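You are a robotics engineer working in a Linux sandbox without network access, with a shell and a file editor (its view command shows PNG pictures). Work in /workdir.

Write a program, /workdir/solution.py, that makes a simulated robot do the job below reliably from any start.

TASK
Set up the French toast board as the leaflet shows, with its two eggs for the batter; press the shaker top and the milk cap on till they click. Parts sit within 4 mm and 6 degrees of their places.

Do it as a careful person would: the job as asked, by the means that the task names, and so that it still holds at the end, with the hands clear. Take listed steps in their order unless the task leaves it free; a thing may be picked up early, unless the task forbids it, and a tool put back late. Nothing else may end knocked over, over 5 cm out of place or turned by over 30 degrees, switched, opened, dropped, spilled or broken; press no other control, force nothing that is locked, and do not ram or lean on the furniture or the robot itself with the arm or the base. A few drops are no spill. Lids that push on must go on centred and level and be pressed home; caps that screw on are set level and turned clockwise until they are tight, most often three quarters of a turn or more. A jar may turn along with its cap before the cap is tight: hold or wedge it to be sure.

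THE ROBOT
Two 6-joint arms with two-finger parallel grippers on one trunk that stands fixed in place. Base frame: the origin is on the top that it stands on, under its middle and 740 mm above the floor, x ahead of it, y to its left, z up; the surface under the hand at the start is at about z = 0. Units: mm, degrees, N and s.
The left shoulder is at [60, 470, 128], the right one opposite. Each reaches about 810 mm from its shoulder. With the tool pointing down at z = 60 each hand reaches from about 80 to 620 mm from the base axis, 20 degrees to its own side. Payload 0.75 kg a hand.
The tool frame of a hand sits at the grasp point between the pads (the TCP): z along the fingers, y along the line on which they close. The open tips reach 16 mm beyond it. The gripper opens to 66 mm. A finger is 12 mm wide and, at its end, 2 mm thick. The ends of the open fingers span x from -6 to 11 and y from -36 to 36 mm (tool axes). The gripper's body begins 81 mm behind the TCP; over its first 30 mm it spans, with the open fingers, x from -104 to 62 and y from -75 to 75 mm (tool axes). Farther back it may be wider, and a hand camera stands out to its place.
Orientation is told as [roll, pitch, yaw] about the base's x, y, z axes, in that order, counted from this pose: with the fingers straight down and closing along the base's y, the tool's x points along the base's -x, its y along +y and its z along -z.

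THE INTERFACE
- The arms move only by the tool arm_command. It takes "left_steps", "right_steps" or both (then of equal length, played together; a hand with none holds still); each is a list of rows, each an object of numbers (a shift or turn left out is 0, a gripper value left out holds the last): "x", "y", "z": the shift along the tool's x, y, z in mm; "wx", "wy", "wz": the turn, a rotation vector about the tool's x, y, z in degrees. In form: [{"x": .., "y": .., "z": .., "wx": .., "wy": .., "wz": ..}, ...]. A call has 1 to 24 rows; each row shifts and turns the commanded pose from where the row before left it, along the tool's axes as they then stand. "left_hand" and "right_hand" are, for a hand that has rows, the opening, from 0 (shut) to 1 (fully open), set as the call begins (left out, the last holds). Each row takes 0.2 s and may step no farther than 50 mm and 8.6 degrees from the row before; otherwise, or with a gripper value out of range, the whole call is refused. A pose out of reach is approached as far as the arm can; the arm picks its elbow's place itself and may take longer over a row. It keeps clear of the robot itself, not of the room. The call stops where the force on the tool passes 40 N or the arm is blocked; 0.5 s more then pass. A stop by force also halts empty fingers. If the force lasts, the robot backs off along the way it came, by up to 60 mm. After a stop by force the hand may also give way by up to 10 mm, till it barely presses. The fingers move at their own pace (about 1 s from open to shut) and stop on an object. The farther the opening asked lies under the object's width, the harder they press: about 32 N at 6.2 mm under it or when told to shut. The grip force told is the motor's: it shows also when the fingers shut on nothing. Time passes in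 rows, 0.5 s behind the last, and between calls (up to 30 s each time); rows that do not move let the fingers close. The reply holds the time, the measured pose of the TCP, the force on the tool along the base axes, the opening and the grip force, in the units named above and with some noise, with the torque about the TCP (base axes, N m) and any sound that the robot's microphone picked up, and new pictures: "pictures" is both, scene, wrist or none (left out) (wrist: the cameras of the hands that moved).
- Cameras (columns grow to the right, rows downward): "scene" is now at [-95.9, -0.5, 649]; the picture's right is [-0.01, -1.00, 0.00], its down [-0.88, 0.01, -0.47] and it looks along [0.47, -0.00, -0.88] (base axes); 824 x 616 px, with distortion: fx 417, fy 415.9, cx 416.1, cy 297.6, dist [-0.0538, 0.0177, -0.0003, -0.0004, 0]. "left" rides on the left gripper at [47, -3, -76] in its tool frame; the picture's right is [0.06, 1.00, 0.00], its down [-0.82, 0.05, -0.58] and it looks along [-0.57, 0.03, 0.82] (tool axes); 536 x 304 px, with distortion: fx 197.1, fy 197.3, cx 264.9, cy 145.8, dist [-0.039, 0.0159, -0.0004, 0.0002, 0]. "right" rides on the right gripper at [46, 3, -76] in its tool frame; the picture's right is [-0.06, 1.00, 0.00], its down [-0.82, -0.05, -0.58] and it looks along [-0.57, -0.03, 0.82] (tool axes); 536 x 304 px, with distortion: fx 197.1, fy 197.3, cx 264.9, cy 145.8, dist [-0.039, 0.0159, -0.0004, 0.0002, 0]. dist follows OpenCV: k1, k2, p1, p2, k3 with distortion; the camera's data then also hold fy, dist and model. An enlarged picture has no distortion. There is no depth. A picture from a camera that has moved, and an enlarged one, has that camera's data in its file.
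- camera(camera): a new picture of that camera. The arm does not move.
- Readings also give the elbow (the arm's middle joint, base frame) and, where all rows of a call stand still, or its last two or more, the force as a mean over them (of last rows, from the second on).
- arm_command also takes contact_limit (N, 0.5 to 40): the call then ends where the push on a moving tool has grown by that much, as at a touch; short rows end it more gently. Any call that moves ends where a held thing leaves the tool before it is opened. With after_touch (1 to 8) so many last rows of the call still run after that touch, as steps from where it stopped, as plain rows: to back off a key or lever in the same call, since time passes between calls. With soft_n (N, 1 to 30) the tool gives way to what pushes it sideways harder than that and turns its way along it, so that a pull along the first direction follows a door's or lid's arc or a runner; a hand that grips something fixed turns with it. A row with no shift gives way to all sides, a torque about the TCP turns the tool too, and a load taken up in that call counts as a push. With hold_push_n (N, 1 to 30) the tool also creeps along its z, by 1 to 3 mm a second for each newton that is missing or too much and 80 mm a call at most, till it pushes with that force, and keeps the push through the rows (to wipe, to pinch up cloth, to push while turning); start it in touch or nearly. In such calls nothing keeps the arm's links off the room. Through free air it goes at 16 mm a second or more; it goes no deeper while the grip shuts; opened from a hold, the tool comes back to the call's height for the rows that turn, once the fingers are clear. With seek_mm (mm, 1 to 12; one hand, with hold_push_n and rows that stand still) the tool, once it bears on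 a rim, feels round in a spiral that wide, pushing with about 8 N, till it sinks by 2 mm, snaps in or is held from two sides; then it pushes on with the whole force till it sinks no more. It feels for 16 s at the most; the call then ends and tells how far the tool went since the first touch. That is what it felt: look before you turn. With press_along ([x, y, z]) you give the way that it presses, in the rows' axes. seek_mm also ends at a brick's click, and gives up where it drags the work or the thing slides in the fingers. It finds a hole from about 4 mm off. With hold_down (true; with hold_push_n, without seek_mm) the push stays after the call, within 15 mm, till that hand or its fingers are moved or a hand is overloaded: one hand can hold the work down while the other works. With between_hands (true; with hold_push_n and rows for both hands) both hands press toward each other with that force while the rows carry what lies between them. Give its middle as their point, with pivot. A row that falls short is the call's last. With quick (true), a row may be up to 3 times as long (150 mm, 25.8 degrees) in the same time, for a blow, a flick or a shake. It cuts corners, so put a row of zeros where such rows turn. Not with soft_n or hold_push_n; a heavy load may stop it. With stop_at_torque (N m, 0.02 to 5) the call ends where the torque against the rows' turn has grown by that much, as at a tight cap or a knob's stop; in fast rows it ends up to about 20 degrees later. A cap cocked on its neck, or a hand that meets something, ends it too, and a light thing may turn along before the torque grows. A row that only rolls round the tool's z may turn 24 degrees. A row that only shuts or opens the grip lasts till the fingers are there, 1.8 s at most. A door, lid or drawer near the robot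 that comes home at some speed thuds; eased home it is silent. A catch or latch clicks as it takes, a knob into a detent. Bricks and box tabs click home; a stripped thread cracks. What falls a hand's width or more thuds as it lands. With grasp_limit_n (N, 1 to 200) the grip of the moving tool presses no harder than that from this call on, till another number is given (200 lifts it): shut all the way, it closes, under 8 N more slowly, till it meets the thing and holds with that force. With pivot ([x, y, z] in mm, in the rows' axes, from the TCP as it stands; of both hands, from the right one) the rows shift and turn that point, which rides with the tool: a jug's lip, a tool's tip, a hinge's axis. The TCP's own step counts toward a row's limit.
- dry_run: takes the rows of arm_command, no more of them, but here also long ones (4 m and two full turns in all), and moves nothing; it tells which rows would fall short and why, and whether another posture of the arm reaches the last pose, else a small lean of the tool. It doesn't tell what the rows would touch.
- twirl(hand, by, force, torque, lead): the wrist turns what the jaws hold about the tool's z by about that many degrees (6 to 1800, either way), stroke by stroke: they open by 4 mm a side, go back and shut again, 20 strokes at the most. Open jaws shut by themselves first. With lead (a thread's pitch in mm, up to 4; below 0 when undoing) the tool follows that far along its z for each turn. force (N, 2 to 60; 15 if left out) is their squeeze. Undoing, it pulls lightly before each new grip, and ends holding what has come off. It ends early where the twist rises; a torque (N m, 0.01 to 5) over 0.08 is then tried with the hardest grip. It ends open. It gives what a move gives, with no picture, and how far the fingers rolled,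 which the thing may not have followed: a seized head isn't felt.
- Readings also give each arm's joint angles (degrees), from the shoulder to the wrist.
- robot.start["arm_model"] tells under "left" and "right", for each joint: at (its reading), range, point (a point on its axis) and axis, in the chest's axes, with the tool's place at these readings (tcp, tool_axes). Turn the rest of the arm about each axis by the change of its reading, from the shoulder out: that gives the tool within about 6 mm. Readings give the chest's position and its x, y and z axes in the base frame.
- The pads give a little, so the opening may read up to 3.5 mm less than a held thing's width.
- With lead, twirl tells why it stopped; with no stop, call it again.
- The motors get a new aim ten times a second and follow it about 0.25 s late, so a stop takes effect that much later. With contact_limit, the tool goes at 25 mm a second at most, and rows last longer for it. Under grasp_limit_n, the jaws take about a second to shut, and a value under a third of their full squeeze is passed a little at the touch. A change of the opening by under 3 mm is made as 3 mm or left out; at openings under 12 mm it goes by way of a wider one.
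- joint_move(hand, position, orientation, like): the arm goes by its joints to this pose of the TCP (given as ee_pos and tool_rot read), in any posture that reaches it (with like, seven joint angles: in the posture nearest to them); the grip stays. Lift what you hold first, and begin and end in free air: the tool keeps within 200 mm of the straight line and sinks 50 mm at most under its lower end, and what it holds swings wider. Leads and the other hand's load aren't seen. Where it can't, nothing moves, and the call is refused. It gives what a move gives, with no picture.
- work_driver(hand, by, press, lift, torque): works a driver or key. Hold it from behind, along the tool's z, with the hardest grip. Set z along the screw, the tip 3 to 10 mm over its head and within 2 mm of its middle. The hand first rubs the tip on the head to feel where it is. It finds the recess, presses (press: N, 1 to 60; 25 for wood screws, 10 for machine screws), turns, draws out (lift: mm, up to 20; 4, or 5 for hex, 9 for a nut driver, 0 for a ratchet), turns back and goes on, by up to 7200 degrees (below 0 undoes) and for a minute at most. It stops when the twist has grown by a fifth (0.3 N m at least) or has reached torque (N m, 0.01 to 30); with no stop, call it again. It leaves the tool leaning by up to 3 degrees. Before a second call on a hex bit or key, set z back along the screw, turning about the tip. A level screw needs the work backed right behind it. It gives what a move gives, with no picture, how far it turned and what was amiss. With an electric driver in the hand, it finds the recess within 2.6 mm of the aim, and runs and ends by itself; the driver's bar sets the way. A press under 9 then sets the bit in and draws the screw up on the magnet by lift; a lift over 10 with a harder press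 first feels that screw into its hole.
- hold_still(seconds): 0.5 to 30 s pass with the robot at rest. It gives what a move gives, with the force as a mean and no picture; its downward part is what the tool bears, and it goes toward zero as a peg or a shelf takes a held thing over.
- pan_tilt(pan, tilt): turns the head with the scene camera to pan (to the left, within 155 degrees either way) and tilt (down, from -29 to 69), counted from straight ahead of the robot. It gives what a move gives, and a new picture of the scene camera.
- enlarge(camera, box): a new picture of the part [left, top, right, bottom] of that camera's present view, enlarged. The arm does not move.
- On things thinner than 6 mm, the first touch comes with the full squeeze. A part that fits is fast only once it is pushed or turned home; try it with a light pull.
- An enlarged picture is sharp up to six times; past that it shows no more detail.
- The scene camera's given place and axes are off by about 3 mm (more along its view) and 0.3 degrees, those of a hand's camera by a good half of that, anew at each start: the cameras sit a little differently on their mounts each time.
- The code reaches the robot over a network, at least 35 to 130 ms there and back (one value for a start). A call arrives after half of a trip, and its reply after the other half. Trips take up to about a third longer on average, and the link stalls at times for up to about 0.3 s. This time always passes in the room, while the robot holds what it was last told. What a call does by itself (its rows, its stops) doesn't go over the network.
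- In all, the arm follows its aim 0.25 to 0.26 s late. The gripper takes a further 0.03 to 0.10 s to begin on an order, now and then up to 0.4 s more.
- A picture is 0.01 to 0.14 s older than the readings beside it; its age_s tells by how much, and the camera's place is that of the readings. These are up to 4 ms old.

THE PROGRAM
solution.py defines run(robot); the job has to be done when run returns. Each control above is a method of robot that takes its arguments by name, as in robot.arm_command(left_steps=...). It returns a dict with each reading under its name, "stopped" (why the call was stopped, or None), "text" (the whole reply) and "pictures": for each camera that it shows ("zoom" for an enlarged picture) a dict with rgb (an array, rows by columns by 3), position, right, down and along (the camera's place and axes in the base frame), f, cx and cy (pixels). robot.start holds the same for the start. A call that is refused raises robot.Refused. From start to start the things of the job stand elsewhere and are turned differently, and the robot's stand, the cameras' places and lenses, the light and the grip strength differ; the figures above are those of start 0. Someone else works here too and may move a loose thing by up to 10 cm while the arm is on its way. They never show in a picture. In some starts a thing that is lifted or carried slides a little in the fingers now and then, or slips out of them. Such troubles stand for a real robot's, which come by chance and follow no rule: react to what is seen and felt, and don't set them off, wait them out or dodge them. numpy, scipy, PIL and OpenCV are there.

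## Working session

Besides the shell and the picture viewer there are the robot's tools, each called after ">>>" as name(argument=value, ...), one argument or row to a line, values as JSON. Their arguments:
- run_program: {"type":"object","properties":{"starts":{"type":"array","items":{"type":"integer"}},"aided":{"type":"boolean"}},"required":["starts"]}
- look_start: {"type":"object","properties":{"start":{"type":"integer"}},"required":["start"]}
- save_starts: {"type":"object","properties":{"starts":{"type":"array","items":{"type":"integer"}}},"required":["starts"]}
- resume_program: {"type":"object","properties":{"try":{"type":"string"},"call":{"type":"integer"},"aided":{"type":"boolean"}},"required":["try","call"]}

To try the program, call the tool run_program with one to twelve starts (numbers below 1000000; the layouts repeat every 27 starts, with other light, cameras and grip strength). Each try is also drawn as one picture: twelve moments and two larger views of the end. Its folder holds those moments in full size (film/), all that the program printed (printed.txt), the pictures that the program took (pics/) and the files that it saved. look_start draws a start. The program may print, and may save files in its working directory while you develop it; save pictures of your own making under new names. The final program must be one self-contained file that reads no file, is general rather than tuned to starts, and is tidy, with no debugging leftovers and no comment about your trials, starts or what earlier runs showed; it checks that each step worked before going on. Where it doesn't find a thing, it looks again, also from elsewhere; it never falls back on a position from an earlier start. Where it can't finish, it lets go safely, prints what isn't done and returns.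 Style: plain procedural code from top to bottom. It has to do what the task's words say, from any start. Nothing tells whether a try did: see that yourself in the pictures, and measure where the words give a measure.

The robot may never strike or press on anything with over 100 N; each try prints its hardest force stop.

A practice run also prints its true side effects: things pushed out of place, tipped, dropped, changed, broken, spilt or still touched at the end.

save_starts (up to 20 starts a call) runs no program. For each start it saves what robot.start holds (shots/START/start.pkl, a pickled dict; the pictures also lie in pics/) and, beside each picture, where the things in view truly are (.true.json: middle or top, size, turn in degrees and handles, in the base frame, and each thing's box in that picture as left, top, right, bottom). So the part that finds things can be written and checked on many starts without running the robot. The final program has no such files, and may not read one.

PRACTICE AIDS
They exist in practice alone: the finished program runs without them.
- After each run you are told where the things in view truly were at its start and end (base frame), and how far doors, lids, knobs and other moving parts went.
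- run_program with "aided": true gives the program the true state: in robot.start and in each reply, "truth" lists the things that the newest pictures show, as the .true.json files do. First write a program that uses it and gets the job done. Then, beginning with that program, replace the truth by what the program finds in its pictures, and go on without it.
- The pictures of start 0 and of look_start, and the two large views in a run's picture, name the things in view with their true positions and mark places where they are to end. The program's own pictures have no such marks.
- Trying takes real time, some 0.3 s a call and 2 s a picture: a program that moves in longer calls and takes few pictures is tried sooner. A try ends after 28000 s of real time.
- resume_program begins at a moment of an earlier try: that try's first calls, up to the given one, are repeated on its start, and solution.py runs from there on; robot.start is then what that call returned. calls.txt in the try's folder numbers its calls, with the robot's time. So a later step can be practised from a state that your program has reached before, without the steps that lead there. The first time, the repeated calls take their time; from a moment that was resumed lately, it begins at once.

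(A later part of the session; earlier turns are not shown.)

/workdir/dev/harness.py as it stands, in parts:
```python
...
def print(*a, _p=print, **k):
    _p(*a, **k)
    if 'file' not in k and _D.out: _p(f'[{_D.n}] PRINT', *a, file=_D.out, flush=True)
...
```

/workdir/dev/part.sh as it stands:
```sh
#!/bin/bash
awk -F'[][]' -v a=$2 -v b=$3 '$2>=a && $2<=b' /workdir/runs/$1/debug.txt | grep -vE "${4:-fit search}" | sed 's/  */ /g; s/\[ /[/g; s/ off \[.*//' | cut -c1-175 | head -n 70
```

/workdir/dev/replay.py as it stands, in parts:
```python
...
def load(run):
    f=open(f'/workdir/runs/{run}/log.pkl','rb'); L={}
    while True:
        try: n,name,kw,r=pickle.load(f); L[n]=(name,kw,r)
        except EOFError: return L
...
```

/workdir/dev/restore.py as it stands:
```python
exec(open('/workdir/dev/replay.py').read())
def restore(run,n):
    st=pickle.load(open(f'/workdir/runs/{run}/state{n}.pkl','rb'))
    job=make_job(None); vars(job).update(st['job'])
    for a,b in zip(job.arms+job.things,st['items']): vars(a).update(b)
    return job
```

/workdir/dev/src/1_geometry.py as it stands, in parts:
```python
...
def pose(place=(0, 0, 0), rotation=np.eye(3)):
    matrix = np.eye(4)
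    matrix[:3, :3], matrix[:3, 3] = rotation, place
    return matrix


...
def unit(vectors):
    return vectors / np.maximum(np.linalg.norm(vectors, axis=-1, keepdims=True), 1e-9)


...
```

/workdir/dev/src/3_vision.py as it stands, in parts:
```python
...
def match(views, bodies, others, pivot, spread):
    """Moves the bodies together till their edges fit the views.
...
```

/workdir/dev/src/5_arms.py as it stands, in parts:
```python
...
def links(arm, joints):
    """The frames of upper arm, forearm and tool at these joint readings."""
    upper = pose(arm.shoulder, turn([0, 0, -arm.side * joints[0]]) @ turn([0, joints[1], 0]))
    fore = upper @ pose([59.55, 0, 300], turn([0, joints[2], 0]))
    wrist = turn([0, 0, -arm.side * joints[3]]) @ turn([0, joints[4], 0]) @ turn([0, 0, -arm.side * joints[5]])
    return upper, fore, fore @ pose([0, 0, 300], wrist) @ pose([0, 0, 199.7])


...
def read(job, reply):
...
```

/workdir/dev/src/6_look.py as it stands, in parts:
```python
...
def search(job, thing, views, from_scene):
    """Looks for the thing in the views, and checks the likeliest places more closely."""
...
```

```bash
cd /workdir/dev; ./part.sh 024_start52 296 330; ls ../runs/024_start52 | head -30; sed -n 303,312p ../runs/024_start52/calls.txt | cut -c1-250
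```

```text
[296] go 3 miss [-0.6 -0.6 -1.5 -0.1 -0.2 -0. ] z 191.0 F [-1.5 -5.2 -1.9]
[298] cal right share 0.77 n 288 d [-0.4 -0.1 0.1 -0. 0. 0. ]
[300] fit measure milk 2 share 0.85/0.82 n 391 d [-0.1 -0.8 -0.3 -0.1 0.2 -0.3] [326.8 97. 17.6] yaw 172.0 tilt 0.3 | e-t [-1.9 -1.9 1.6] yaw -8.0 tilt 0 z 16.0
[303] SURVEY boa 0.87 tra 0.86 tra 0.85 tub 0.93 tub 0.96 egg 0.91 egg 0.84 mil 0.75 cap 0.94 sha 0.84 top 0.79 van 0.80 for 0.81 tra 0.86 tra 0.85
[303] SEAT milk [1.1 1.3 1.6 0.2 -0.3 -0.3] True False
[305] PLAN cap left gap 63 tilt 22 q [85. 56. 43. -1. 61. -5.] -> [55. 8. 101. -3. 51. 3.] 2.3s total 644s pics 102
[306] fingers (63,) gap 62.9 force 0.1
[307] STOPPED stopped (left hand): the force on the tool passed its limit at 40 N (the readings are from after the stop); the commanded pose is now the measured one
[307] PRINT Setback: the left arm was stopped: stopped (left hand): the force on the tool passed its limit at 40 N (the readings are from after the stop); the commanded pose i
[308] fingers (63,) gap 62.6 force 0.2
[309] go 17 miss [-7.6 4.9 -11.7 3. 1.9 -0.5] z 225.5 F [-1.5 2.6 -0.7]
[311] cal left share 0.54 n 636 d [-0.3 0.2 -0.4 0. 0.1 -0.1]
[313] fit measure cap 2 share 0.76/0.75 n 254 d [0. 0.1 0. 0.1 0.2 0.1] [118.5 -180.9 0.3] yaw 0.8 tilt 0.2 | e-t [-2.5 -0.9 0.5] yaw -119.0 tilt 0 z 0.0
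[317] fit recheck board 1 share 0.87/0.00 n 505 d [-0.1 -3.1 0. -0. 0.1 -0.4] [297. 30.5 0. ] yaw 171.8 tilt 0.1 | e-t [-1. -1.4 0. ] yaw 172.0 tilt 0 z 0.0
[317] fit recheck board 1 share 0.87/0.00 n 506 d [-0. -0. 0. -0. 0. -0.] [297. 30.5 0.1] yaw 171.8 tilt 0.1 | e-t [-1. -1.4 0.1] yaw 172.0 tilt 0 z 0.0
[318] fit recheck tub 1 share 0.94/0.89 n 450 d [1.5 -4.9 -0.9 0. -0.1 3.1] [385.9 -29.3 15.4] yaw 174.7 tilt 0.4 | e-t [-0.8 -2.2 -0.1] yaw -5.0 tilt 0 z 16.0
[318] fit recheck tub 1 share 0.93/0.89 n 450 d [0.2 -0. -0.2 0. -0. -0. ] [386.1 -29.3 15.2] yaw 174.7 tilt 0.4 | e-t [-0.7 -2.2 -0.3] yaw -5.0 tilt 0 z 16.0
[319] fit recheck egg 1 share 1.00/1.00 n 72 d [0.8 -4.4 0.4 -0. 0. 0.1] [469.5 75.1 16.4] yaw -22.9 tilt 0.5 | e-t [-0.5 -2.2 0.4] yaw -111.0 tilt 0 z 16.0
[319] fit recheck egg 1 share 1.00/1.00 n 72 d [-0.1 -0. 0.1 -0. 0. 0.1] [469.4 75. 16.5] yaw -22.8 tilt 0.5 | e-t [-0.6 -2.2 0.5] yaw -111.0 tilt 0 z 16.0
[320] fit recheck egg 1 share 1.00/1.00 n 58 d [0. -3.1 0.2 -0. 0. -0.4] [405.4 84. 16.4] yaw -23.5 tilt 0.0 | e-t [-0.6 -2. 0.4] yaw -113.0 tilt 0 z 16.0
[320] fit recheck egg 1 share 1.00/1.00 n 58 d [-0. -0. 0.1 -0. 0. -0.1] [405.3 84. 16.5] yaw -23.6 tilt 0.0 | e-t [-0.7 -2. 0.5] yaw -113.0 tilt 0 z 16.0
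[321] fit recheck milk 1 share 0.26/0.35 n 310 d [5.7 -25.7 0.1 0. 0. 1.3] [332.5 71.3 17.6] yaw 173.3 tilt 0.3 | e-t [17.8 24.4 16.6] yaw -11.0 tilt 90 z 21.0
[321] fit recheck milk 1 share 0.27/0.32 n 310 d [5.5 2.9 0.4 -0. 0. 1.1] [338. 74.2 18. ] yaw 174.3 tilt 0.3 | e-t [23.3 27.3 17. ] yaw -11.0 tilt 90 z 21.0
[322] fit recheck milk 1 share 0.31/0.39 n 308 d [10.5 -20.2 1.1 -0.2 0.2 4.1] [338.8 74.1 17.1] yaw 175.9 tilt 0.4 | e-t [24. 27.4 16.1] yaw -11.0 tilt 90 z 21.0
[322] fit recheck milk 1 share 0.24/0.27 n 314 d [0.7 0. 0. -0.2 -0.4 0.1] [340.1 73.8 17.1] yaw -37.0 tilt 0.5 | e-t [24.9 27.3 16.1] yaw -11.0 tilt 90 z 21.0
[329] SURVEY boa 0.45 boa 0.80 tra 0.86 tra 0.86 tub 0.55 tub 0.93 tub 0.72 egg 0.22 egg 0.92 egg 0.24 egg 0.88 mil -0.08 cap 0.94 sha 0.85 top 0.79 van 0.79 for 0.81 tra 0.86
calls.txt
debug.txt
film
film.png
log.pkl
o0007_fit.jpg
o0008_fit.jpg
o0009_fit.jpg
o0010_fit.jpg
o0011_fit.jpg
o0012_fit.jpg
o0013_fit.jpg
o0014_fit.jpg
o0015_fit.jpg
o0016_fit.jpg
o0017_fit.jpg
o0018_fit.jpg
o0019_fit.jpg
o0020_fit.jpg
o0021_fit.jpg
o0022_fit.jpg
o0023_fit.jpg
o0024_fit.jpg
o0025_fit.jpg
o0026_fit.jpg
o0027_fit.jpg
o0028_fit.jpg
o0029_fit.jpg
o0030_fit.jpg
o0031_fit.jpg
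303 367.1 s enlarge
304 368.4 s dry_run
305 368.7 s dry_run
306 370.7 s arm_command
307 373.4 s joint_move
308 375.4 s arm_command
309 379.4 s arm_command
310 380.5 s hold_still
311 380.6 s enlarge
312 383.5 s joint_move
```

```bash
cd /workdir/dev; cat replay.py; python - <<'E'
exec(open('/workdir/dev/restore.py').read())
L=load('024_start52')
for n,name,kw,r in L:
    if 304<=n<=309: print(n,name,str(kw)[:300]); print(r['text'][:900]); print()
E
```

```text
import sys,pickle,json,glob,time,os
sys.path.insert(0,'/workdir/dev')
from parts1 import true_pose
exec(''.join(open(f).read() for f in sorted(glob.glob('/workdir/dev/src/[1-8]_*.py'))))
np.set_printoptions(linewidth=200, suppress=True, precision=2)
def load(run):
    f=open(f'/workdir/runs/{run}/log.pkl','rb'); L={}
    while True:
        try: n,name,kw,r=pickle.load(f); L[n]=(name,kw,r)
        except EOFError: return L
def view_of(run,L,n,corr=np.eye(4)):
    p=dict(L[n][2]['pictures']['zoom']); p['rgb']=cv2.imread(sorted(glob.glob(f'/workdir/runs/{run}/pics/*_zoom.png'),key=lambda f:int(f.split('/')[-1].split('_')[0]))[sum(L[k][0]=='enlarge' for k in L if k<n)])[...,::-1]
    return make_view(p,corr)
def draw(v,P,col=(0,255,255),im=None):
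    im=np.clip(v.image-25,0,255).astype(np.uint8)[...,::-1].copy() if im is None else im
    for a,b in project(v,np.array(P,float)): cv2.circle(im,(int(a*16),int(b*16)),14,col,-1,cv2.LINE_AA,4)
    return imTraceback (most recent call last):
  File "<stdin>", line 3, in <module>
TypeError: cannot unpack non-iterable int object
```

```bash
cd /workdir/dev; python - <<'E'
exec(open('/workdir/dev/restore.py').read())
L=load('024_start52')
for n in range(304,309):
    name,kw,r=L[n]
    print(n,name,str(kw)[:400]); print(r['text'][:900]); print()
job=restore('024_start52',303)
arm=job.arms[0]; print(arm.joints, arm.errors)
for t in job.things: print(t.name, None if t.pose is None else t.pose[:3,3])
E
```

```text
304 dry_run {'left_steps': [{'x': -50.718955700338824, 'y': -7.552628457214269, 'z': -11.064529703127477, 'wx': -0.7715770098094906, 'wy': -1.9072864450121918, 'wz': 6.944998345245199}, {'x': -54.47351557499479, 'y': -14.82917538711797, 'z': -6.02743324885833, 'wx': -0.47108147847282345, 'wy': -2.0283367723419126, 'wz': 6.930173017092079}, {'x': -57.106372761185725, 'y': -22.825990795434222, 'z': -0.812191946
every row is in reach

305 dry_run {'left_steps': [{'x': -30.536221062737383, 'y': -7.291739466959939, 'z': -0.16518447526627256, 'wx': -0.9026386465861594, 'wy': -1.718403640022689, 'wz': 4.126288524276321}, {'x': -31.44027492311136, 'y': -11.018499879170463, 'z': 1.086217454553946, 'wx': -0.6584480609000374, 'wy': -1.8456506187652693, 'wz': 4.122764781835327}, {'x': -31.978097399299514, 'y': -14.892383254167157, 'z': 2.3446177111
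every row is in reach

306 arm_command {'left_steps': [{}, {}, {}, {}, {}, {}, {}], 'left_hand': 0.9545454545454546, 'grasp_limit_n': 200}
time: 370.7
left_ee_pos: [195.2, 564.5, 256.7]
left_tool_rot: [2.4, 2.2, 1.0]
left_wrist_force: [0.2, 0.1, -0.9]
left_mean force: [-0.09, 0.05, 0.03]
left_wrist_torque: [-0.07, 0.02, 0.0]
left_finger_gap: 62.9
left_grasp_force: 0.1
left_joint angles: [-31.1, -36.1, 0.0, 116.4, -3.2, 100.4, -30.8]
left_elbow: [-49.9, 403.9, 406.1]
right_ee_pos: [255.1, -485.4, 303.2]
right_tool_rot: [-4.3, -2.9, -0.5]
right_wrist_force: [1.7, 1.5, 1.2]
right_mean force: [1.79, 0.79, 1.49]
right_wrist_torque: [-0.03, -0.02, -0.08]
right_finger_gap: 57.4
right_grasp_force: 0.0
right_joint angles: [-0.2, -30.7, 0.0, 104.1, -4.4, 103.7, -0.8]
right_elbow: [-41.9, -469.7, 415.9]
left joints allow a turn about the tool's z of: [140.0, -200.0]
chest position: [0.1, 0.1, 127.9]
chest axes: [[1.0, 0.0, 0.0], [0.0, 1.0, 0.0], [0.0, 0.0, 1.0]]
head pan, tilt: [0.0, 54.0]

307 joint_move {'hand': 'left', 'position': [119.4960508492445, -179.8705871897825, 79.35429269098222], 'orientation': [2.613762718638054, -22.189563843492614, -89.84185715664412], 'like': [85.00847952176764, 53.597202448927575, 0.0, 35.263632507139825, -0.8388945204360799, 68.81898432781055, -4.171949153284755]}
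time: 373.4
left_ee_pos: [315.6, 20.0, 81.9]
left_tool_rot: [-3.5, 1.0, -74.7]
left_wrist_force: [0.0, 3.5, 0.7]
left_wrist_torque: [-0.03, 0.07, 0.0]
left_finger_gap: 62.9
left_grasp_force: 0.0
left_joint angles: [59.2, 37.1, 0.0, 62.6, 3.1, 82.3, -16.0]
left_elbow: [177.0, 274.1, 331.8]
right_ee_pos: [254.8, -485.5, 302.9]
right_tool_rot: [-4.2, -2.9, -0.5]
right_wrist_force: [-0.1, 0.4, -1.0]
right_wrist_torque: [0.0, 0.0, -0.05]
right_finger_gap: 57.4
right_grasp_force: 0.0
right_joint angles: [-0.2, -30.8, 0.0, 104.2, -4.4, 103.7, -0.8]
right_elbow: [-41.9, -469.7, 415.9]
chest position: [0.1, 0.1, 127.9]
chest axes: [[1.0, 0.0, 0.0], [0.0, 1.0, 0.0], [0.0, 0.0, 1.0]]
head pan, tilt: [0.0, 54.0]
stops so far: 1, the hardest at 40 N
stopped (left hand): the force on the tool passed its limit at 40 N (the readings are from after the stop); the commanded pose is now the measured one

308 arm_command {'left_steps': [{}, {}, {}, {}, {}, {}, {}], 'left_hand': 0.9545454545454546, 'grasp_limit_n': 200}
time: 375.4
left_ee_pos: [316.5, 21.1, 82.6]
left_tool_rot: [-3.2, 1.2, -74.4]
left_wrist_force: [-2.0, 5.8, 4.6]
left_mean force: [-1.33, 3.63, 0.98]
left_wrist_torque: [0.09, -0.11, 0.17]
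left_finger_gap: 62.6
left_grasp_force: 0.2
left_joint angles: [59.2, 37.0, 0.0, 62.5, 2.8, 82.5, -15.6]
left_elbow: [177.0, 274.1, 331.8]
right_ee_pos: [254.8, -485.5, 302.9]
right_tool_rot: [-4.2, -2.9, -0.5]
right_wrist_force: [-0.4, -0.2, -0.3]
right_mean force: [0.37, 0.2, 0.16]
right_wrist_torque: [0.0, -0.03, -0.01]
right_finger_gap: 57.4
right_grasp_force: 0.1
right_joint angles: [-0.2, -30.8, 0.0, 104.2, -4.4, 103.7, -0.8]
right_elbow: [-41.9, -469.7, 415.9]
left joints allow a turn about the tool's z of: [160.0, -190.0]
chest position: [0.1, 0.1, 127.9]
chest axes: [[1.0, 0.0, 0.0], [0.0, 1.0, 0.0], [0.0, 0.0, 1.0]]
head pan, tilt: [0.0, 54.0]
stops so far: 1, the hardest at 40 N

[-31.12 -36.12 116.4   -3.09 100.37 -30.71] [-0.67 -0.17 -0.5   2.97 -0.56 -1.29 -3.33  0.9  -0.27 -0.04  0.05  0.04  1.78  1.02 -0.61 -0.17  0.03 -0.01]
board [297.13  33.67   0.  ]
tray [ 421.17 -335.17    0.06]
tray [387.62 400.63   0.01]
tub [384.35 -24.38  16.27]
tub [195.9    0.78  15.19]
egg [468.65  79.47  16.06]
egg [405.36  87.12  16.24]
milk [326.85  96.98  17.57]
cap [ 118.48 -180.99    0.24]
shaker [ 386.36 -330.87    6.21]
top [ 191.01 -345.74   -0.54]
vanilla [ 370.66 -397.59    4.95]
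fork [280.67 490.85  17.95]
```

View /workdir/runs/024_start52/film.png

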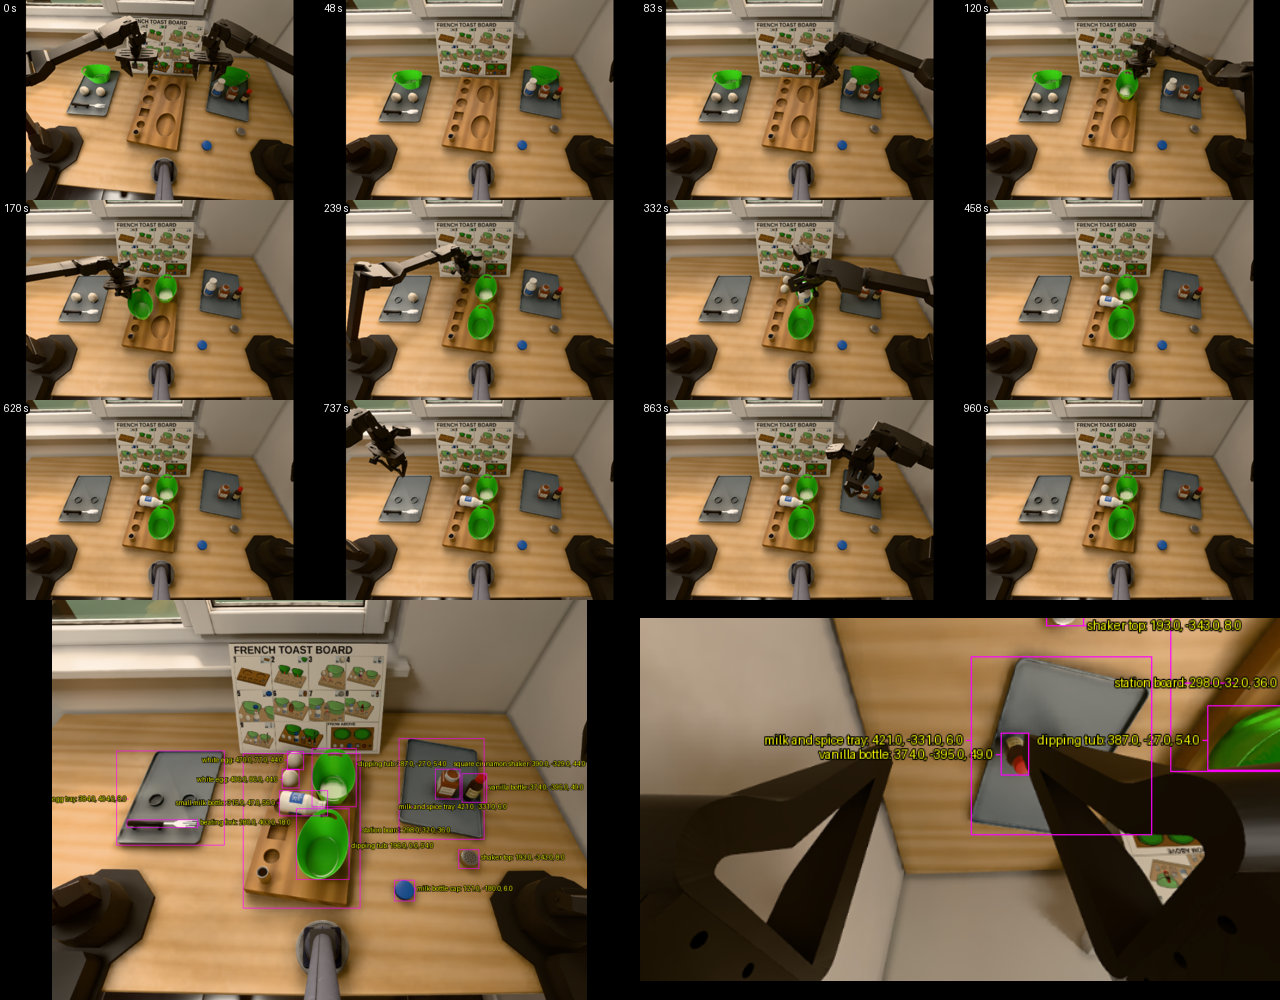

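```bash
cd /workdir/dev; cat > t.py <<'E'
exec(open('/workdir/dev/restore.py').read())
job=restore('024_start52',303)
arm=job.arms[0]
a=arm.joints; b=np.array([85,53.6,35.3,-0.8,68.8,-4.2])
p0,p1=links(arm,a)[2][:3,3],links(arm,b)[2][:3,3]
for s in np.linspace(0,1,21):
    q=a+s*(b-a); p=links(arm,q)[2][:3,3]
    print(round(s,2), q.round(1), p.round(), round(np.linalg.norm(np.cross(p-p0,unit(p1-p0)))))
# how far do all joint moves of recent runs stray from the straight line
import collections
devs=[]
for d in sorted(glob.glob('/workdir/runs/02[34]_*')):
    run=os.path.basename(d); L=load(run); prev=None
    for n in sorted(L):
        name,kw,r=L[n]
        if name=='joint_move' and prev is not None:
            arm=job.arms[kw['hand']=='right']
            a=np.delete(prev[kw['hand']+'_joint angles'],2); b=np.delete(kw['like'],2)
            P=np.array([links(arm,a+s*(b-a))[2][:3,3] for s in np.linspace(0,1,21)])
            dev=np.linalg.norm(np.cross(P-P[0],unit(P[-1]-P[0])),axis=1).max()
            devs.append((dev,run,n,r['time']-L[n-1][2].get('time',np.nan) if n-1 in L else np.nan,np.abs(b-a).max()))
        if 'left_joint angles' in r: prev=r
devs.sort(reverse=True)
print(len(devs)); 
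for d in devs[:12]+devs[30:200:20]: print(d)
E
python t.py
```

```text
0.0 [-31.1 -36.1 116.4  -3.1 100.4 -30.7] [195. 564. 257.] 0
0.05 [-25.3 -31.6 112.3  -3.   98.8 -29.4] [228. 561. 264.] 34
0.1 [-19.5 -27.1 108.3  -2.9  97.2 -28.1] [262. 552. 269.] 69
0.15 [-13.7 -22.7 104.2  -2.7  95.6 -26.7] [297. 538. 273.] 105
0.2 [ -7.9 -18.2 100.2  -2.6  94.1 -25.4] [330. 517. 274.] 141
0.25 [ -2.1 -13.7  96.1  -2.5  92.5 -24.1] [361. 490. 274.] 175
0.3 [  3.7  -9.2  92.1  -2.4  90.9 -22.8] [390. 457. 273.] 207
0.35 [  9.5  -4.7  88.   -2.3  89.3 -21.4] [415. 419. 269.] 236
0.4 [ 15.3  -0.2  84.   -2.2  87.7 -20.1] [434. 375. 264.] 261
0.45 [ 21.1   4.3  79.9  -2.1  86.2 -18.8] [448. 328. 257.] 280
0.5 [ 26.9   8.7  75.8  -1.9  84.6 -17.5] [456. 276. 248.] 293
0.55 [ 32.7  13.2  71.8  -1.8  83.  -16.1] [456. 223. 237.] 299
0.6 [ 38.6  17.7  67.7  -1.7  81.4 -14.8] [449. 168. 225.] 297
0.65 [ 44.4  22.2  63.7  -1.6  79.8 -13.5] [433. 113. 211.] 288
0.7 [ 50.2  26.7  59.6  -1.5  78.3 -12.2] [410.  58. 196.] 270
0.75 [ 56.   31.2  55.6  -1.4  76.7 -10.8] [379.   6. 180.] 244
0.8 [61.8 35.7 51.5 -1.3 75.1 -9.5] [340. -42. 162.] 210
0.85 [67.6 40.1 47.5 -1.1 73.5 -8.2] [294. -86. 143.] 168
0.9 [73.4 44.6 43.4 -1.  72.  -6.9] [ 241. -124.  122.] 118
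0.95 [79.2 49.1 39.4 -0.9 70.4 -5.5] [ 183. -156.  101.] 62
1.0 [85.  53.6 35.3 -0.8 68.8 -4.2] [ 119. -180.   79.] 0
1062
(np.float64(314.9996738712596), '024_start45', 525, 3.2999999999999545, np.float64(121.6901508644913))
(np.float64(298.9728606137805), '024_start52', 307, 2.6999999999999886, np.float64(116.10847952176763))
(np.float64(285.46424827170625), '024_start48', 609, nan, np.float64(122.36291623015885))
(np.float64(279.0751590272551), '024_start49', 654, nan, np.float64(123.78211609367936))
(np.float64(275.10722881003466), '023_start1', 610, nan, np.float64(116.58755518510557))
(np.float64(265.21503551116814), '024_start41', 639, nan, np.float64(113.49418769039636))
(np.float64(262.82839017704043), '024_start53', 613, nan, np.float64(123.65468126727299))
(np.float64(258.19002758066887), '024_start47', 314, nan, np.float64(115.6149556795616))
(np.float64(257.96020369235976), '024_start51', 612, nan, np.float64(123.33089303311931))
(np.float64(257.3611684297216), '023_start8', 138, nan, np.float64(108.80756018648034))
(np.float64(236.4493309216119), '024_start44', 630, nan, np.float64(179.77151256072673))
(np.float64(233.72427728582747), '023_start6', 682, nan, np.float64(124.40232077497785))
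(np.float64(192.85010777600456), '024_start52', 312, nan, np.float64(102.31431079444306))
(np.float64(178.5266584314241), '023_start2', 483, 2.8999999999999773, np.float64(107.38318323210802))
(np.float64(170.5281293829392), '024_start29', 495, nan, np.float64(105.30514997985404))
(np.float64(167.44438172237997), '023_start4', 473, 2.5, np.float64(92.7240911594604))
(np.float64(162.2854219282652), '024_start44', 362, 2.6999999999999886, np.float64(96.95023632221525))
(np.float64(154.8790935148341), '024_start52', 37, 3.0, np.float64(112.57891719550884))
(np.float64(149.66652710779826), '023_start19', 280, nan, np.float64(75.42922026849035))
(np.float64(146.12665157137712), '023_start1', 36, nan, np.float64(88.42324545399043))
(np.float64(143.54491169060114), '023_start5', 329, nan, np.float64(133.06732492261864))
```

```bash
cd /workdir/dev; ./part.sh 024_start34 162 230 "fit search|cal "
```

```text
[162] PLAN egg left gap 66 tilt 0 q [16. 3. 125. -4. 52. -0.] -> [86. 40. 64. -4. 76. 21.] 2.9s total 438s pics 63
[163] fingers (66,) gap 66.0 force 0.1
[167] fit spot egg 2 share 1.00/1.00 n 128 d [0.5 0.4 -0.6 -0.1 0.1 0. ] [350.3 394.6 3.8] yaw -0.2 tilt 0.1 | e-t [-4.6 0.7 -0.2] yaw -87.0 tilt 0 z 4.0
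[168] go 3 miss [0.1 1.2 0.3 -0. -0. 0. ] z 83.1 F [0.3 -0.6 1. ]
[169] go 2 miss [1. 0. -0.7 -0. -0. -0.1] z 79.0 F [0.3 -0.5 0.9]
[171] fit spot egg 1 share 1.00/1.00 n 53 d [0.1 -0.1 0.2 -0. -0. 0. ] [350.5 394.5 3.9] yaw -0.2 tilt 0.1 | e-t [-4.5 0.6 -0.1] yaw -87.0 tilt 0 z 4.0
[172] go 11 miss [-0.2 -1.3 -1.2 0.4 0. -0.4] z 39.8 F [0.7 0.8 1.9]
[174] fit spot egg 1 share 0.96/0.96 n 72 d [0.4 -0.3 -0. 0. 0. -0. ] [350.8 394.2 3.9] yaw -0.2 tilt 0.1 | e-t [-4.1 0.2 -0.1] yaw -87.0 tilt 0 z 4.0
[175] go 2 miss [-0.6 -0.8 0.3 -0.1 0.1 -0. ] z 38.2 F [0.8 -0.7 1.4]
[176] go 2 miss [-0.7 -0.1 -1. -0.1 0.1 0. ] z 36.9 F [0.8 -1.3 1.7]
[177] go 2 miss [-0.6 0.4 0. -0.1 0.1 -0.1] z 37.9 F [0.4 0.6 -2.6]
[178] fingers (0, 9) gap 41.4 force 5.8
[179] go 3 part-goal [239.5 445.8 9.2 -0. -0. 48.5] F [-0.8 -0.6 -2.8] gap 41.4
[180] STOPPED stopped in row 8 (left hand): the held thing left the tool; the commanded pose is now the measured one
[180] PRINT Setback: the left hand has lost its hold
[181] fingers (66,) gap 66.0 force 0.0
[182] go 6 miss [-0.2 -0.4 -1. 0. 0.2 -0.1] z 121.3 F [0.2 -0.8 -1.4]
[183] go 4 miss [0. 0.3 -0.3 0.1 0.1 0.2] z 141.9 F [-0.1 0. -1.1]
[190] SURVEY boa 0.90 tra 0.84 tra 0.92 tub 0.97 tub 0.96 egg 0.00 egg 0.77 mil 0.75 cap 0.94 sha 0.87 top 0.83 van 0.69 for 0.72 tra 0.84 tra 0.92
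[192] PLAN egg left gap 66 tilt 44 q [46. -14. 162. -97. 32. 130.] -> [78. 50. 48. 14. 94. 58.] 1.7s total 492s pics 72
[193] fingers (66,) gap 66.0 force 0.0
[197] fit spot egg 2 share 0.91/0.91 n 76 d [-0.8 -0.8 1.3 0.3 0. 0.2] [326.9 383.5 17.1] yaw 176.9 tilt 66.4 | e-t [-5.7 0.1 0.3] yaw -78.0 tilt 66 z -9.0
[198] go 3 miss [0.3 -1.3 2.3 -0.4 -0.4 0.3] z 83.4 F [1.2 0. 1.1]
[199] go 2 miss [-0.2 -1.3 -0.4 0.4 -0.2 -0.5] z 77.8 F [-0.5 -0.9 2. ]
[201] fit spot egg 1 share 1.00/1.00 n 55 d [1.1 -0.1 -0.1 0.1 0.2 0. ] [328. 383.5 16.9] yaw 176.7 tilt 66.2 | e-t [-4.6 0.1 0.2] yaw -78.0 tilt 66 z -9.0
[202] go 11 miss [-0.6 0.7 -1.6 0.1 0.3 -0.5] z 37.4 F [-0.5 -1.1 0.3]
[204] fit spot egg 1 share 0.94/0.94 n 53 d [0.1 -0.1 0.1 0. 0.2 0. ] [328. 383.4 16.9] yaw 176.7 tilt 66.0 | e-t [-4.5 0. 0.3] yaw -78.0 tilt 66 z -9.0
[205] go 2 miss [-0.2 0.5 -0.2 -0.2 -0. 0.4] z 36.0 F [-1.1 2.4 0.7]
[206] fingers (0, 9) gap 41.7 force 7.7
[207] go 5 part-goal [218.2 436.3 30.6 -7.7 -66.1 16.7] F [0.5 0.6 -1.7] gap 36.6
[208] STOPPED stopped in row 1 (left hand): the held thing left the tool; the commanded pose is now the measured one
[208] PRINT Setback: the left hand has lost its hold
[209] fingers (66,) gap 66.0 force 0.2
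[210] go 6 miss [-1.3 1.7 -1.2 0.4 0.2 -0.1] z 103.0 F [0.4 0.8 -2.2]
[211] go 4 miss [0.3 0. 0.4 0.2 0.1 0. ] z 124.6 F [0.7 0.6 -1.8]
[222] SURVEY boa 0.90 tra 0.84 tra 0.92 tub 0.97 tub 0.96 egg 0.00 egg 0.77 mil 0.75 cap 0.93 sha 0.87 top 0.83 van 0.69 for 0.68 tra 0.84 tra 0.92
[222] PLAN egg None 0.5s total 551s pics 85
```

```bash
cd /workdir/dev; ./part.sh 024_start47 160 312 "fit search|cal |None" | cut -c1-165
```

```text
[161] fit spot egg 1 share 0.95/0.95 n 61 d [0.6 -0.6 -0.7 -0. -0. 0. ] [364.6 341.4 4.6] yaw -0.3 tilt 0.1 | e-t [4.7 -4.6 0.6] yaw -89.0 tilt 0 z 4.0
[162] go 11 miss [-0.4 -1.5 -0.6 -0.1 0.2 -0.3] z 43.2 F [0.8 -1.4 1.2]
[164] fit spot egg 1 share 0.98/0.98 n 76 d [0.2 -0.1 -0.6 -0. -0. -0. ] [364.8 341.3 4. ] yaw -0.3 tilt 0.1 | e-t [4.9 -4.6 0. ] yaw -89.0 tilt 0 z 4.0
[165] go 2 miss [0.1 -0.1 0.6 0.1 0.2 0. ] z 40.8 F [1.3 0.1 1.6]
[166] fingers (0, 9) gap 41.0 force 6.8
[167] go 4 part-goal [217.4 506.5 5.8 -0.2 -0.4 30.1] F [-0.8 -0.2 -1.7] gap 42.2
[168] STOPPED stopped in row 9 (left hand): the held thing left the tool; the commanded pose is now the measured one
[168] PRINT Setback: the left hand has lost its hold
[169] fingers (66,) gap 66.1 force 0.0
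[170] go 6 miss [-1.2 0.8 -1.4 -0. -0. -0.2] z 121.6 F [-0.2 -0.6 -2.2]
[171] go 4 miss [-0.6 0.4 -0.1 -0.1 0.1 0.3] z 142.9 F [-0.1 0.8 -1.8]
[183] SURVEY boa 0.88 tra 0.86 tra 0.89 tub 0.95 tub 0.92 egg 0.00 egg 0.74 mil 0.75 cap 0.94 sha 0.85 top 0.77 van 0.71 for 0.67 tra 0.86 tra 0.89
[227] PRINT Setback: there is no way to bring the egg to its place
[232] SURVEY boa 0.88 tra 0.86 tra 0.88 tub 0.95 tub 0.93 egg 0.00 egg 0.74 mil 0.74 cap 0.94 sha 0.85 top 0.77 van 0.71 for 0.68 tra 0.86 tra 0.88
[234] PLAN egg left gap 66 tilt 22 q [42. -5. 139. -31. 38. 64.] -> [81. 49. 49. 3. 62. -10.] 1.8s total 599s pics 79
[235] fingers (66,) gap 66.1 force 0.1
[239] fit spot egg 2 share 0.54/0.54 n 143 d [-0.1 0.1 -0.1 -0.2 0.3 0. ] [317.3 323. 3.8] yaw 0.2 tilt 4.6 | e-t [4.9 -3.2 5.7] yaw -54.0 tilt 111 z -10.0
[240] go 3 miss [-0.1 -0.9 -0.2 0.2 0. -0.1] z 84.7 F [0.1 0.1 2.3]
[241] go 2 miss [-0. 0.3 -0.9 -0.1 -0.1 0. ] z 81.0 F [0.2 0.4 2.5]
[243] fit spot egg 1 share 0.38/0.38 n 61 d [0.7 0.8 0.2 0. -0.2 -0. ] [318.1 323.8 4. ] yaw 0.2 tilt 4.5 | e-t [5.5 -2.4 6. ] yaw -54.0 tilt 111 z -10.0
[246] fit spot egg 2 share 0.50/0.50 n 123 d [-0. 0.2 -0.4 -1. 0.1 0. ] [317.2 322.6 3.4] yaw 0.2 tilt 3.6 | e-t [4.8 -3. 5.4] yaw -54.0 tilt 111 z -10.0
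[247] go 11 miss [0.6 0.8 1.2 0.2 -0.2 0.4] z 43.8 F [0.2 0.7 2.5]
[249] fit spot egg 1 share 0.28/0.28 n 75 d [0.4 0.5 0.5 -0.2 -0. 0. ] [317.6 323. 3.9] yaw 0.2 tilt 3.5 | e-t [5.2 -2.5 5.9] yaw -54.0 tilt 111 z -10.0
[252] fit spot egg 2 share 0.42/0.42 n 108 d [0.4 -0.1 0.5 -0.2 -0.1 0. ] [317.6 322.4 3.9] yaw 0.2 tilt 3.4 | e-t [5.2 -3.2 5.8] yaw -54.0 tilt 111 z -10.0
[252] PRINT Setback: the egg is not where it was
[253] fingers (66,) gap 66.1 force 0.1
[254] go 6 miss [-1. 0.6 -2.1 0.1 0.3 -0.1] z 85.5 F [0.7 -0.5 -2.9]
[255] go 4 miss [-0.3 -0.5 -0. -0.1 0. -0.4] z 107.7 F [0.8 0.3 -1.9]
[266] SURVEY boa 0.88 tra 0.86 tra 0.89 tub 0.95 tub 0.92 egg 0.00 egg 0.73 mil 0.75 cap 0.94 sha 0.85 top 0.77 van 0.70 for 0.67 tra 0.86 tra 0.89
[268] PLAN egg left gap 66 tilt 42 q [58. 7. 136. -55. 58. -65.] -> [81. 50. 49. 3. 62. -10.] 1.3s total 652s pics 96
[269] fingers (66,) gap 66.1 force 0.0
[273] fit spot egg 2 share 0.80/0.80 n 54 d [1.8 -0.2 0.5 0.4 -0.3 0.1] [343.4 334.7 17.6] yaw -148.8 tilt 64.1 | e-t [8.5 -1.8 3.9] yaw -54.0 tilt 111 z -10.0
[274] go 3 miss [-0.5 0.8 0.3 0. 0.3 -0.4] z 80.4 F [-0.6 -0.5 2.4]
[275] go 2 miss [-0.5 0.1 -1.3 0.4 -0. -0. ] z 75.8 F [0.9 -1.3 1.2]
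[277] fit spot egg 1 share 0.81/0.81 n 54 d [0.2 -0.1 -0.2 0.4 -0.1 0.2] [343.6 334.8 17.6] yaw -149.2 tilt 64.4 | e-t [8.8 -1.9 3.7] yaw -54.0 tilt 111 z -10.0
[278] go 11 miss [0.8 -1.6 0.9 0. -0.1 -0.3] z 38.8 F [0.6 -0.6 1.1]
[280] fit spot egg 1 share 0.67/0.67 n 73 d [0.4 0.4 -0.5 0.6 0.2 0.4] [343.8 335.4 17.1] yaw -150.1 tilt 64.5 | e-t [9.1 -1.5 3.2] yaw -54.0 tilt 111 z -10.0
[281] go 2 miss [0.2 0.9 -1.1 -0. -0.1 0.3] z 33.3 F [-1.2 2. 0.9]
[282] go 2 miss [0.5 0.2 -0.4 -0.1 -0.2 0.4] z 34.0 F [0.2 0. -2.9]
[283] fingers (0, 9) gap 42.9 force 8.0
[284] go 4 part-goal [193.4 496.9 25.2 62.3 -26.9 -66.3] F [-0.4 0.3 -2.7] gap 42.9
[286] go 35 part-goal [0.3 1.5 30.7 0.2 -0.2 -0.3] F [-1.8 7.4 -0.8] gap 42.9
[289] fit check_hold egg 2 share 0.56/0.56 n 92 d [0.4 -1.2 0.1 -0.1 1.8 0. ] [146.4 -160.6 44. ] yaw -75.6 tilt 1.7 | e-t [2.2 2.2 1. ] yaw 3.0 tilt 47 z 33.0
[289] fit check_hold egg 2 share 0.78/0.78 n 94 d [1. -2.9 -0.9 6.7 5.8 0. ] [144.7 -158.6 43.4] yaw -75.9 tilt 9.2 | e-t [2.5 0.9 0.1] yaw 3.0 tilt 47 z 33.0
[289] fit check_hold egg 2 share 0.80/0.80 n 94 d [0. -0. -0. 0.4 0.2 -0. ] [144.5 -158.4 43.5] yaw -75.9 tilt 9.7 | e-t [2.5 0.9 0.1] yaw 3.0 tilt 47 z 33.0
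[290] go 6 part-goal [-0.2 -0.4 24.1 0.3 0.2 0.4] F [1.3 -7. -1. ] gap 42.9
[293] fit check_hold egg 2 share 0.71/0.71 n 98 d [0.2 0.2 0.5 0.4 -0.1 -0. ] [147.3 -162.1 40.7] yaw -75.0 tilt 0.7 | e-t [2.3 0.6 -0.3] yaw 3.0 tilt 39 z 32.0
[294] go 2 part-goal [0.4 -0.1 21.8 -0.1 0.2 -0.1] F [0.5 -2.4 -0.3] gap 42.9
[295] go 2 part-goal [0.6 0. 21.1 -0.1 0.1 -0. ] F [0.2 -0.7 0.7] gap 42.9
[296] go 2 part-goal [0.3 -0.5 20.3 -0.2 -0.2 0. ] F [0.5 -0.2 1.2] gap 42.9
[297] go 2 part-goal [-0.9 -0.2 17.2 -0. 0.2 0.1] F [-0.2 -0.9 0.2] gap 42.9
[298] go 2 part-goal [0. 0.3 15.6 0.1 0.1 -0. ] F [-0.4 0.8 0.6] gap 42.9
[299] go 2 part-goal [0.6 -0.3 12.2 -0. -0. 0.1] F [0.2 -0.9 1.4] gap 42.9
[300] go 2 part-goal [-0.2 -0.3 10.1 -0. 0.2 0.1] F [-0.2 -1.2 0.9] gap 42.9
[301] go 2 part-goal [-0.1 -0.5 7.9 0.1 -0.1 -0.4] F [0. -1.2 0.4] gap 42.9
[302] go 2 part-goal [0.2 -0.1 4.5 -0.1 -0.2 -0.2] F [1.3 -0.9 1.4] gap 42.9
[303] go 2 part-goal [0. -0.5 3.2 -0.3 -0.1 -0. ] F [0.4 -0.4 1.8] gap 42.9
[304] go 2 part-goal [-0.8 -1.2 2.6 -0.4 0.2 0.1] F [0.1 -2.8 4.4] gap 42.9
[305] go 2 part-goal [-1. -0.9 2.1 -0.3 0.2 0.1] F [-0.7 0. 3.5] gap 42.9
[306] go 2 part-goal [-1. -1.3 2.1 -0.3 0.2 -0. ] F [-1.7 -1.3 4. ] gap 42.9
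[307] go 2 part-goal [-0.9 -0.7 1.6 -0.2 -0.1 -0. ] F [-1.3 2.1 6.9] gap 42.9
[308] go 1 part-goal [-1.8 -0.7 1.7 -0. 0.1 -0.1] F [-1.3 3.8 0.5] gap 42.9
[308] LOWER 1.5
[309] fingers (66,) gap 66.1 force 0.1
[310] go 6 miss [1.3 0.1 -3.7 0.3 -0. -0. ] z 92.6 F [0.7 -5.6 -0.9]
[311] go 4 miss [-0.2 0.9 -1.9 0.5 -0.1 0. ] z 114.4 F [-1.3 -0.5 -2.6]
```

```bash
cd /workdir/dev; cat > t.py <<'E'
import glob,re,os
for f in sorted(glob.glob('/workdir/runs/0[12]*/debug.txt')):
    run=f.split('/')[-2]
    if int(run[:3])<14: continue
    plan=None; fing=None; out=[]; last=[]
    for l in open(f):
        m=re.match(r'\[(\d+)\] PLAN (\w+) (left|right)',l)
        if m: plan=m.group(2)
        m=re.match(r'\[(\d+)\] +fingers \(0, (\d+)\) gap ([\d.]+) force ([\d.]+)',l)
        if m: fing=(int(m.group(1)),m.group(3),m.group(4))
        if 'lost its hold' in l:
            n=int(re.match(r'\[(\d+)',l).group(1)); out.append(f'{plan} +{n-fing[0]} gap {fing[1]} F {fing[2]} {stop}')
        if 'STOPPED' in l: stop=re.search(r'stopped (in row \d+)?',l).group(1)
    done='The board is set up' in open(f).read()
    print(run,'ok' if done else '--',out)
E
python t.py | awk '{printf "%s%s", $0, (length($0)>22? "\n":" | ")}'
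```

```text
014_start3 -- [] | 014_start9 -- [] | 015_start9 -- [] | 016_start9 -- [] | 017_start3 -- [] | 017_start9 -- [] | 019_start13 -- [] | 019_start20 -- ['egg +6 gap 41.5 F 5.6 in row 8']
019_start3 -- [] | 019_start9 -- [] | 020_start0 -- [] | 020_start12 -- [] | 020_start13 -- [] | 020_start18 -- [] | 020_start20 -- ['egg +2 gap 42.3 F 6.9 in row 10']
020_start3 ok [] | 020_start7 ok ['tub +7 gap 1.3 F 29.8 in row 6']
020_start9 -- [] | 022_start0 ok [] | 022_start12 ok [] | 022_start13 ok [] | 022_start18 ok [] | 022_start20 ok ['egg +2 gap 41.5 F 7.6 in row 7']
022_start9 ok [] | 023_start1 ok [] | 023_start10 ok [] | 023_start11 ok [] | 023_start15 ok [] | 023_start16 ok [] | 023_start19 ok [] | 023_start2 ok [] | 023_start23 ok [] | 023_start4 ok ['vanilla +1 gap 20.7 F 33.0 in row 4']
023_start5 ok [] | 023_start6 ok [] | 023_start8 ok [] | 024_start29 ok [] | 024_start31 ok [] | 024_start34 -- ['egg +2 gap 41.4 F 5.8 in row 8', 'egg +2 gap 41.7 F 7.7 in row 1']
024_start41 ok [] | 024_start44 ok [] | 024_start45 ok [] | 024_start47 -- ['egg +2 gap 41.0 F 6.8 in row 9']
024_start48 ok [] | 024_start49 ok [] | 024_start51 ok [] | 024_start52 -- [] | 024_start53 ok [] | 
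```

```bash
cd /workdir/dev; cat > t.py <<'E'
exec(open('/workdir/dev/restore.py').read())
L=load('024_start47')
last=None
for n in sorted(L):
    for t in L[n][2].get('truth',[]) if L[n][2].get('pictures') else []:
        if 'white egg' in t['name'] and n>160:
            key=(t['name'],tuple(t['centre']),t.get('tilt'),t.get('yaw'))
            if last is None: last={}
            if last.get(t['name'])!=key and not (t['centre'][2]==32 ): print(n,{k:v for k,v in t.items() if k not in('box',)})
            last[t['name']]=key
E
python t.py | cut -c1-260 | head -30
```

```text
173 {'name': 'white egg', 'centre': [313.0, 324.0, 26.0], 'size': [43.0, 43.0, 56.0], 'yaw': -54.0, 'tilt': 111, 'foot_top_z': [-10.0, 61.0]}
175 {'name': 'white egg', 'centre': [313.0, 324.0, 26.0], 'size': [43.0, 43.0, 56.0], 'yaw': -54.0, 'tilt': 111, 'foot_top_z': [-10.0, 61.0]}
176 {'name': 'white egg', 'centre': [313.0, 324.0, 26.0], 'size': [43.0, 43.0, 56.0], 'yaw': -54.0, 'tilt': 111, 'foot_top_z': [-10.0, 61.0]}
177 {'name': 'white egg', 'centre': [313.0, 324.0, 26.0], 'size': [43.0, 43.0, 56.0], 'yaw': -54.0, 'tilt': 111, 'foot_top_z': [-10.0, 61.0]}
178 {'name': 'white egg', 'centre': [313.0, 324.0, 26.0], 'size': [43.0, 43.0, 56.0], 'yaw': -54.0, 'tilt': 111, 'foot_top_z': [-10.0, 61.0]}
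179 {'name': 'white egg', 'centre': [313.0, 324.0, 26.0], 'size': [43.0, 43.0, 56.0], 'yaw': -54.0, 'tilt': 111, 'foot_top_z': [-10.0, 61.0]}
180 {'name': 'white egg', 'centre': [313.0, 324.0, 26.0], 'size': [43.0, 43.0, 56.0], 'yaw': -54.0, 'tilt': 111, 'foot_top_z': [-10.0, 61.0]}
181 {'name': 'white egg', 'centre': [313.0, 324.0, 26.0], 'size': [43.0, 43.0, 56.0], 'yaw': -54.0, 'tilt': 111, 'foot_top_z': [-10.0, 61.0]}
182 {'name': 'white egg', 'centre': [313.0, 324.0, 26.0], 'size': [43.0, 43.0, 56.0], 'yaw': -54.0, 'tilt': 111, 'foot_top_z': [-10.0, 61.0]}
183 {'name': 'white egg', 'centre': [313.0, 324.0, 26.0], 'size': [43.0, 43.0, 56.0], 'yaw': -54.0, 'tilt': 111, 'foot_top_z': [-10.0, 61.0]}
228 {'name': 'white egg', 'centre': [313.0, 324.0, 26.0], 'size': [43.0, 43.0, 56.0], 'yaw': -54.0, 'tilt': 111, 'foot_top_z': [-10.0, 61.0]}
229 {'name': 'white egg', 'centre': [313.0, 324.0, 26.0], 'size': [43.0, 43.0, 56.0], 'yaw': -54.0, 'tilt': 111, 'foot_top_z': [-10.0, 61.0]}
230 {'name': 'white egg', 'centre': [313.0, 324.0, 26.0], 'size': [43.0, 43.0, 56.0], 'yaw': -54.0, 'tilt': 111, 'foot_top_z': [-10.0, 61.0]}
231 {'name': 'white egg', 'centre': [313.0, 324.0, 26.0], 'size': [43.0, 43.0, 56.0], 'yaw': -54.0, 'tilt': 111, 'foot_top_z': [-10.0, 61.0]}
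232 {'name': 'white egg', 'centre': [313.0, 324.0, 26.0], 'size': [43.0, 43.0, 56.0], 'yaw': -54.0, 'tilt': 111, 'foot_top_z': [-10.0, 61.0]}
238 {'name': 'white egg', 'centre': [313.0, 324.0, 26.0], 'size': [43.0, 43.0, 56.0], 'yaw': -54.0, 'tilt': 111, 'foot_top_z': [-10.0, 61.0]}
239 {'name': 'white egg', 'centre': [313.0, 324.0, 26.0], 'size': [43.0, 43.0, 56.0], 'yaw': -54.0, 'tilt': 111, 'foot_top_z': [-10.0, 61.0]}
243 {'name': 'white egg', 'centre': [313.0, 324.0, 26.0], 'size': [43.0, 43.0, 56.0], 'yaw': -54.0, 'tilt': 111, 'foot_top_z': [-10.0, 61.0]}
245 {'name': 'white egg', 'centre': [313.0, 324.0, 26.0], 'size': [43.0, 43.0, 56.0], 'yaw': -54.0, 'tilt': 111, 'foot_top_z': [-10.0, 61.0]}
246 {'name': 'white egg', 'centre': [313.0, 324.0, 26.0], 'size': [43.0, 43.0, 56.0], 'yaw': -54.0, 'tilt': 111, 'foot_top_z': [-10.0, 61.0]}
249 {'name': 'white egg', 'centre': [313.0, 324.0, 26.0], 'size': [43.0, 43.0, 56.0], 'yaw': -54.0, 'tilt': 111, 'foot_top_z': [-10.0, 61.0]}
251 {'name': 'white egg', 'centre': [313.0, 324.0, 26.0], 'size': [43.0, 43.0, 56.0], 'yaw': -54.0, 'tilt': 111, 'foot_top_z': [-10.0, 61.0]}
252 {'name': 'white egg', 'centre': [313.0, 324.0, 26.0], 'size': [43.0, 43.0, 56.0], 'yaw': -54.0, 'tilt': 111, 'foot_top_z': [-10.0, 61.0]}
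257 {'name': 'white egg', 'centre': [313.0, 324.0, 26.0], 'size': [43.0, 43.0, 56.0], 'yaw': -54.0, 'tilt': 111, 'foot_top_z': [-10.0, 61.0]}
259 {'name': 'white egg', 'centre': [313.0, 324.0, 26.0], 'size': [43.0, 43.0, 56.0], 'yaw': -54.0, 'tilt': 111, 'foot_top_z': [-10.0, 61.0]}
260 {'name': 'white egg', 'centre': [313.0, 324.0, 26.0], 'size': [43.0, 43.0, 56.0], 'yaw': -54.0, 'tilt': 111, 'foot_top_z': [-10.0, 61.0]}
261 {'name': 'white egg', 'centre': [313.0, 324.0, 26.0], 'size': [43.0, 43.0, 56.0], 'yaw': -54.0, 'tilt': 111, 'foot_top_z': [-10.0, 61.0]}
262 {'name': 'white egg', 'centre': [313.0, 324.0, 26.0], 'size': [43.0, 43.0, 56.0], 'yaw': -54.0, 'tilt': 111, 'foot_top_z': [-10.0, 61.0]}
263 {'name': 'white egg', 'centre': [313.0, 324.0, 26.0], 'size': [43.0, 43.0, 56.0], 'yaw': -54.0, 'tilt': 111, 'foot_top_z': [-10.0, 61.0]}
264 {'name': 'white egg', 'centre': [313.0, 324.0, 26.0], 'size': [43.0, 43.0, 56.0], 'yaw': -54.0, 'tilt': 111, 'foot_top_z': [-10.0, 61.0]}
```

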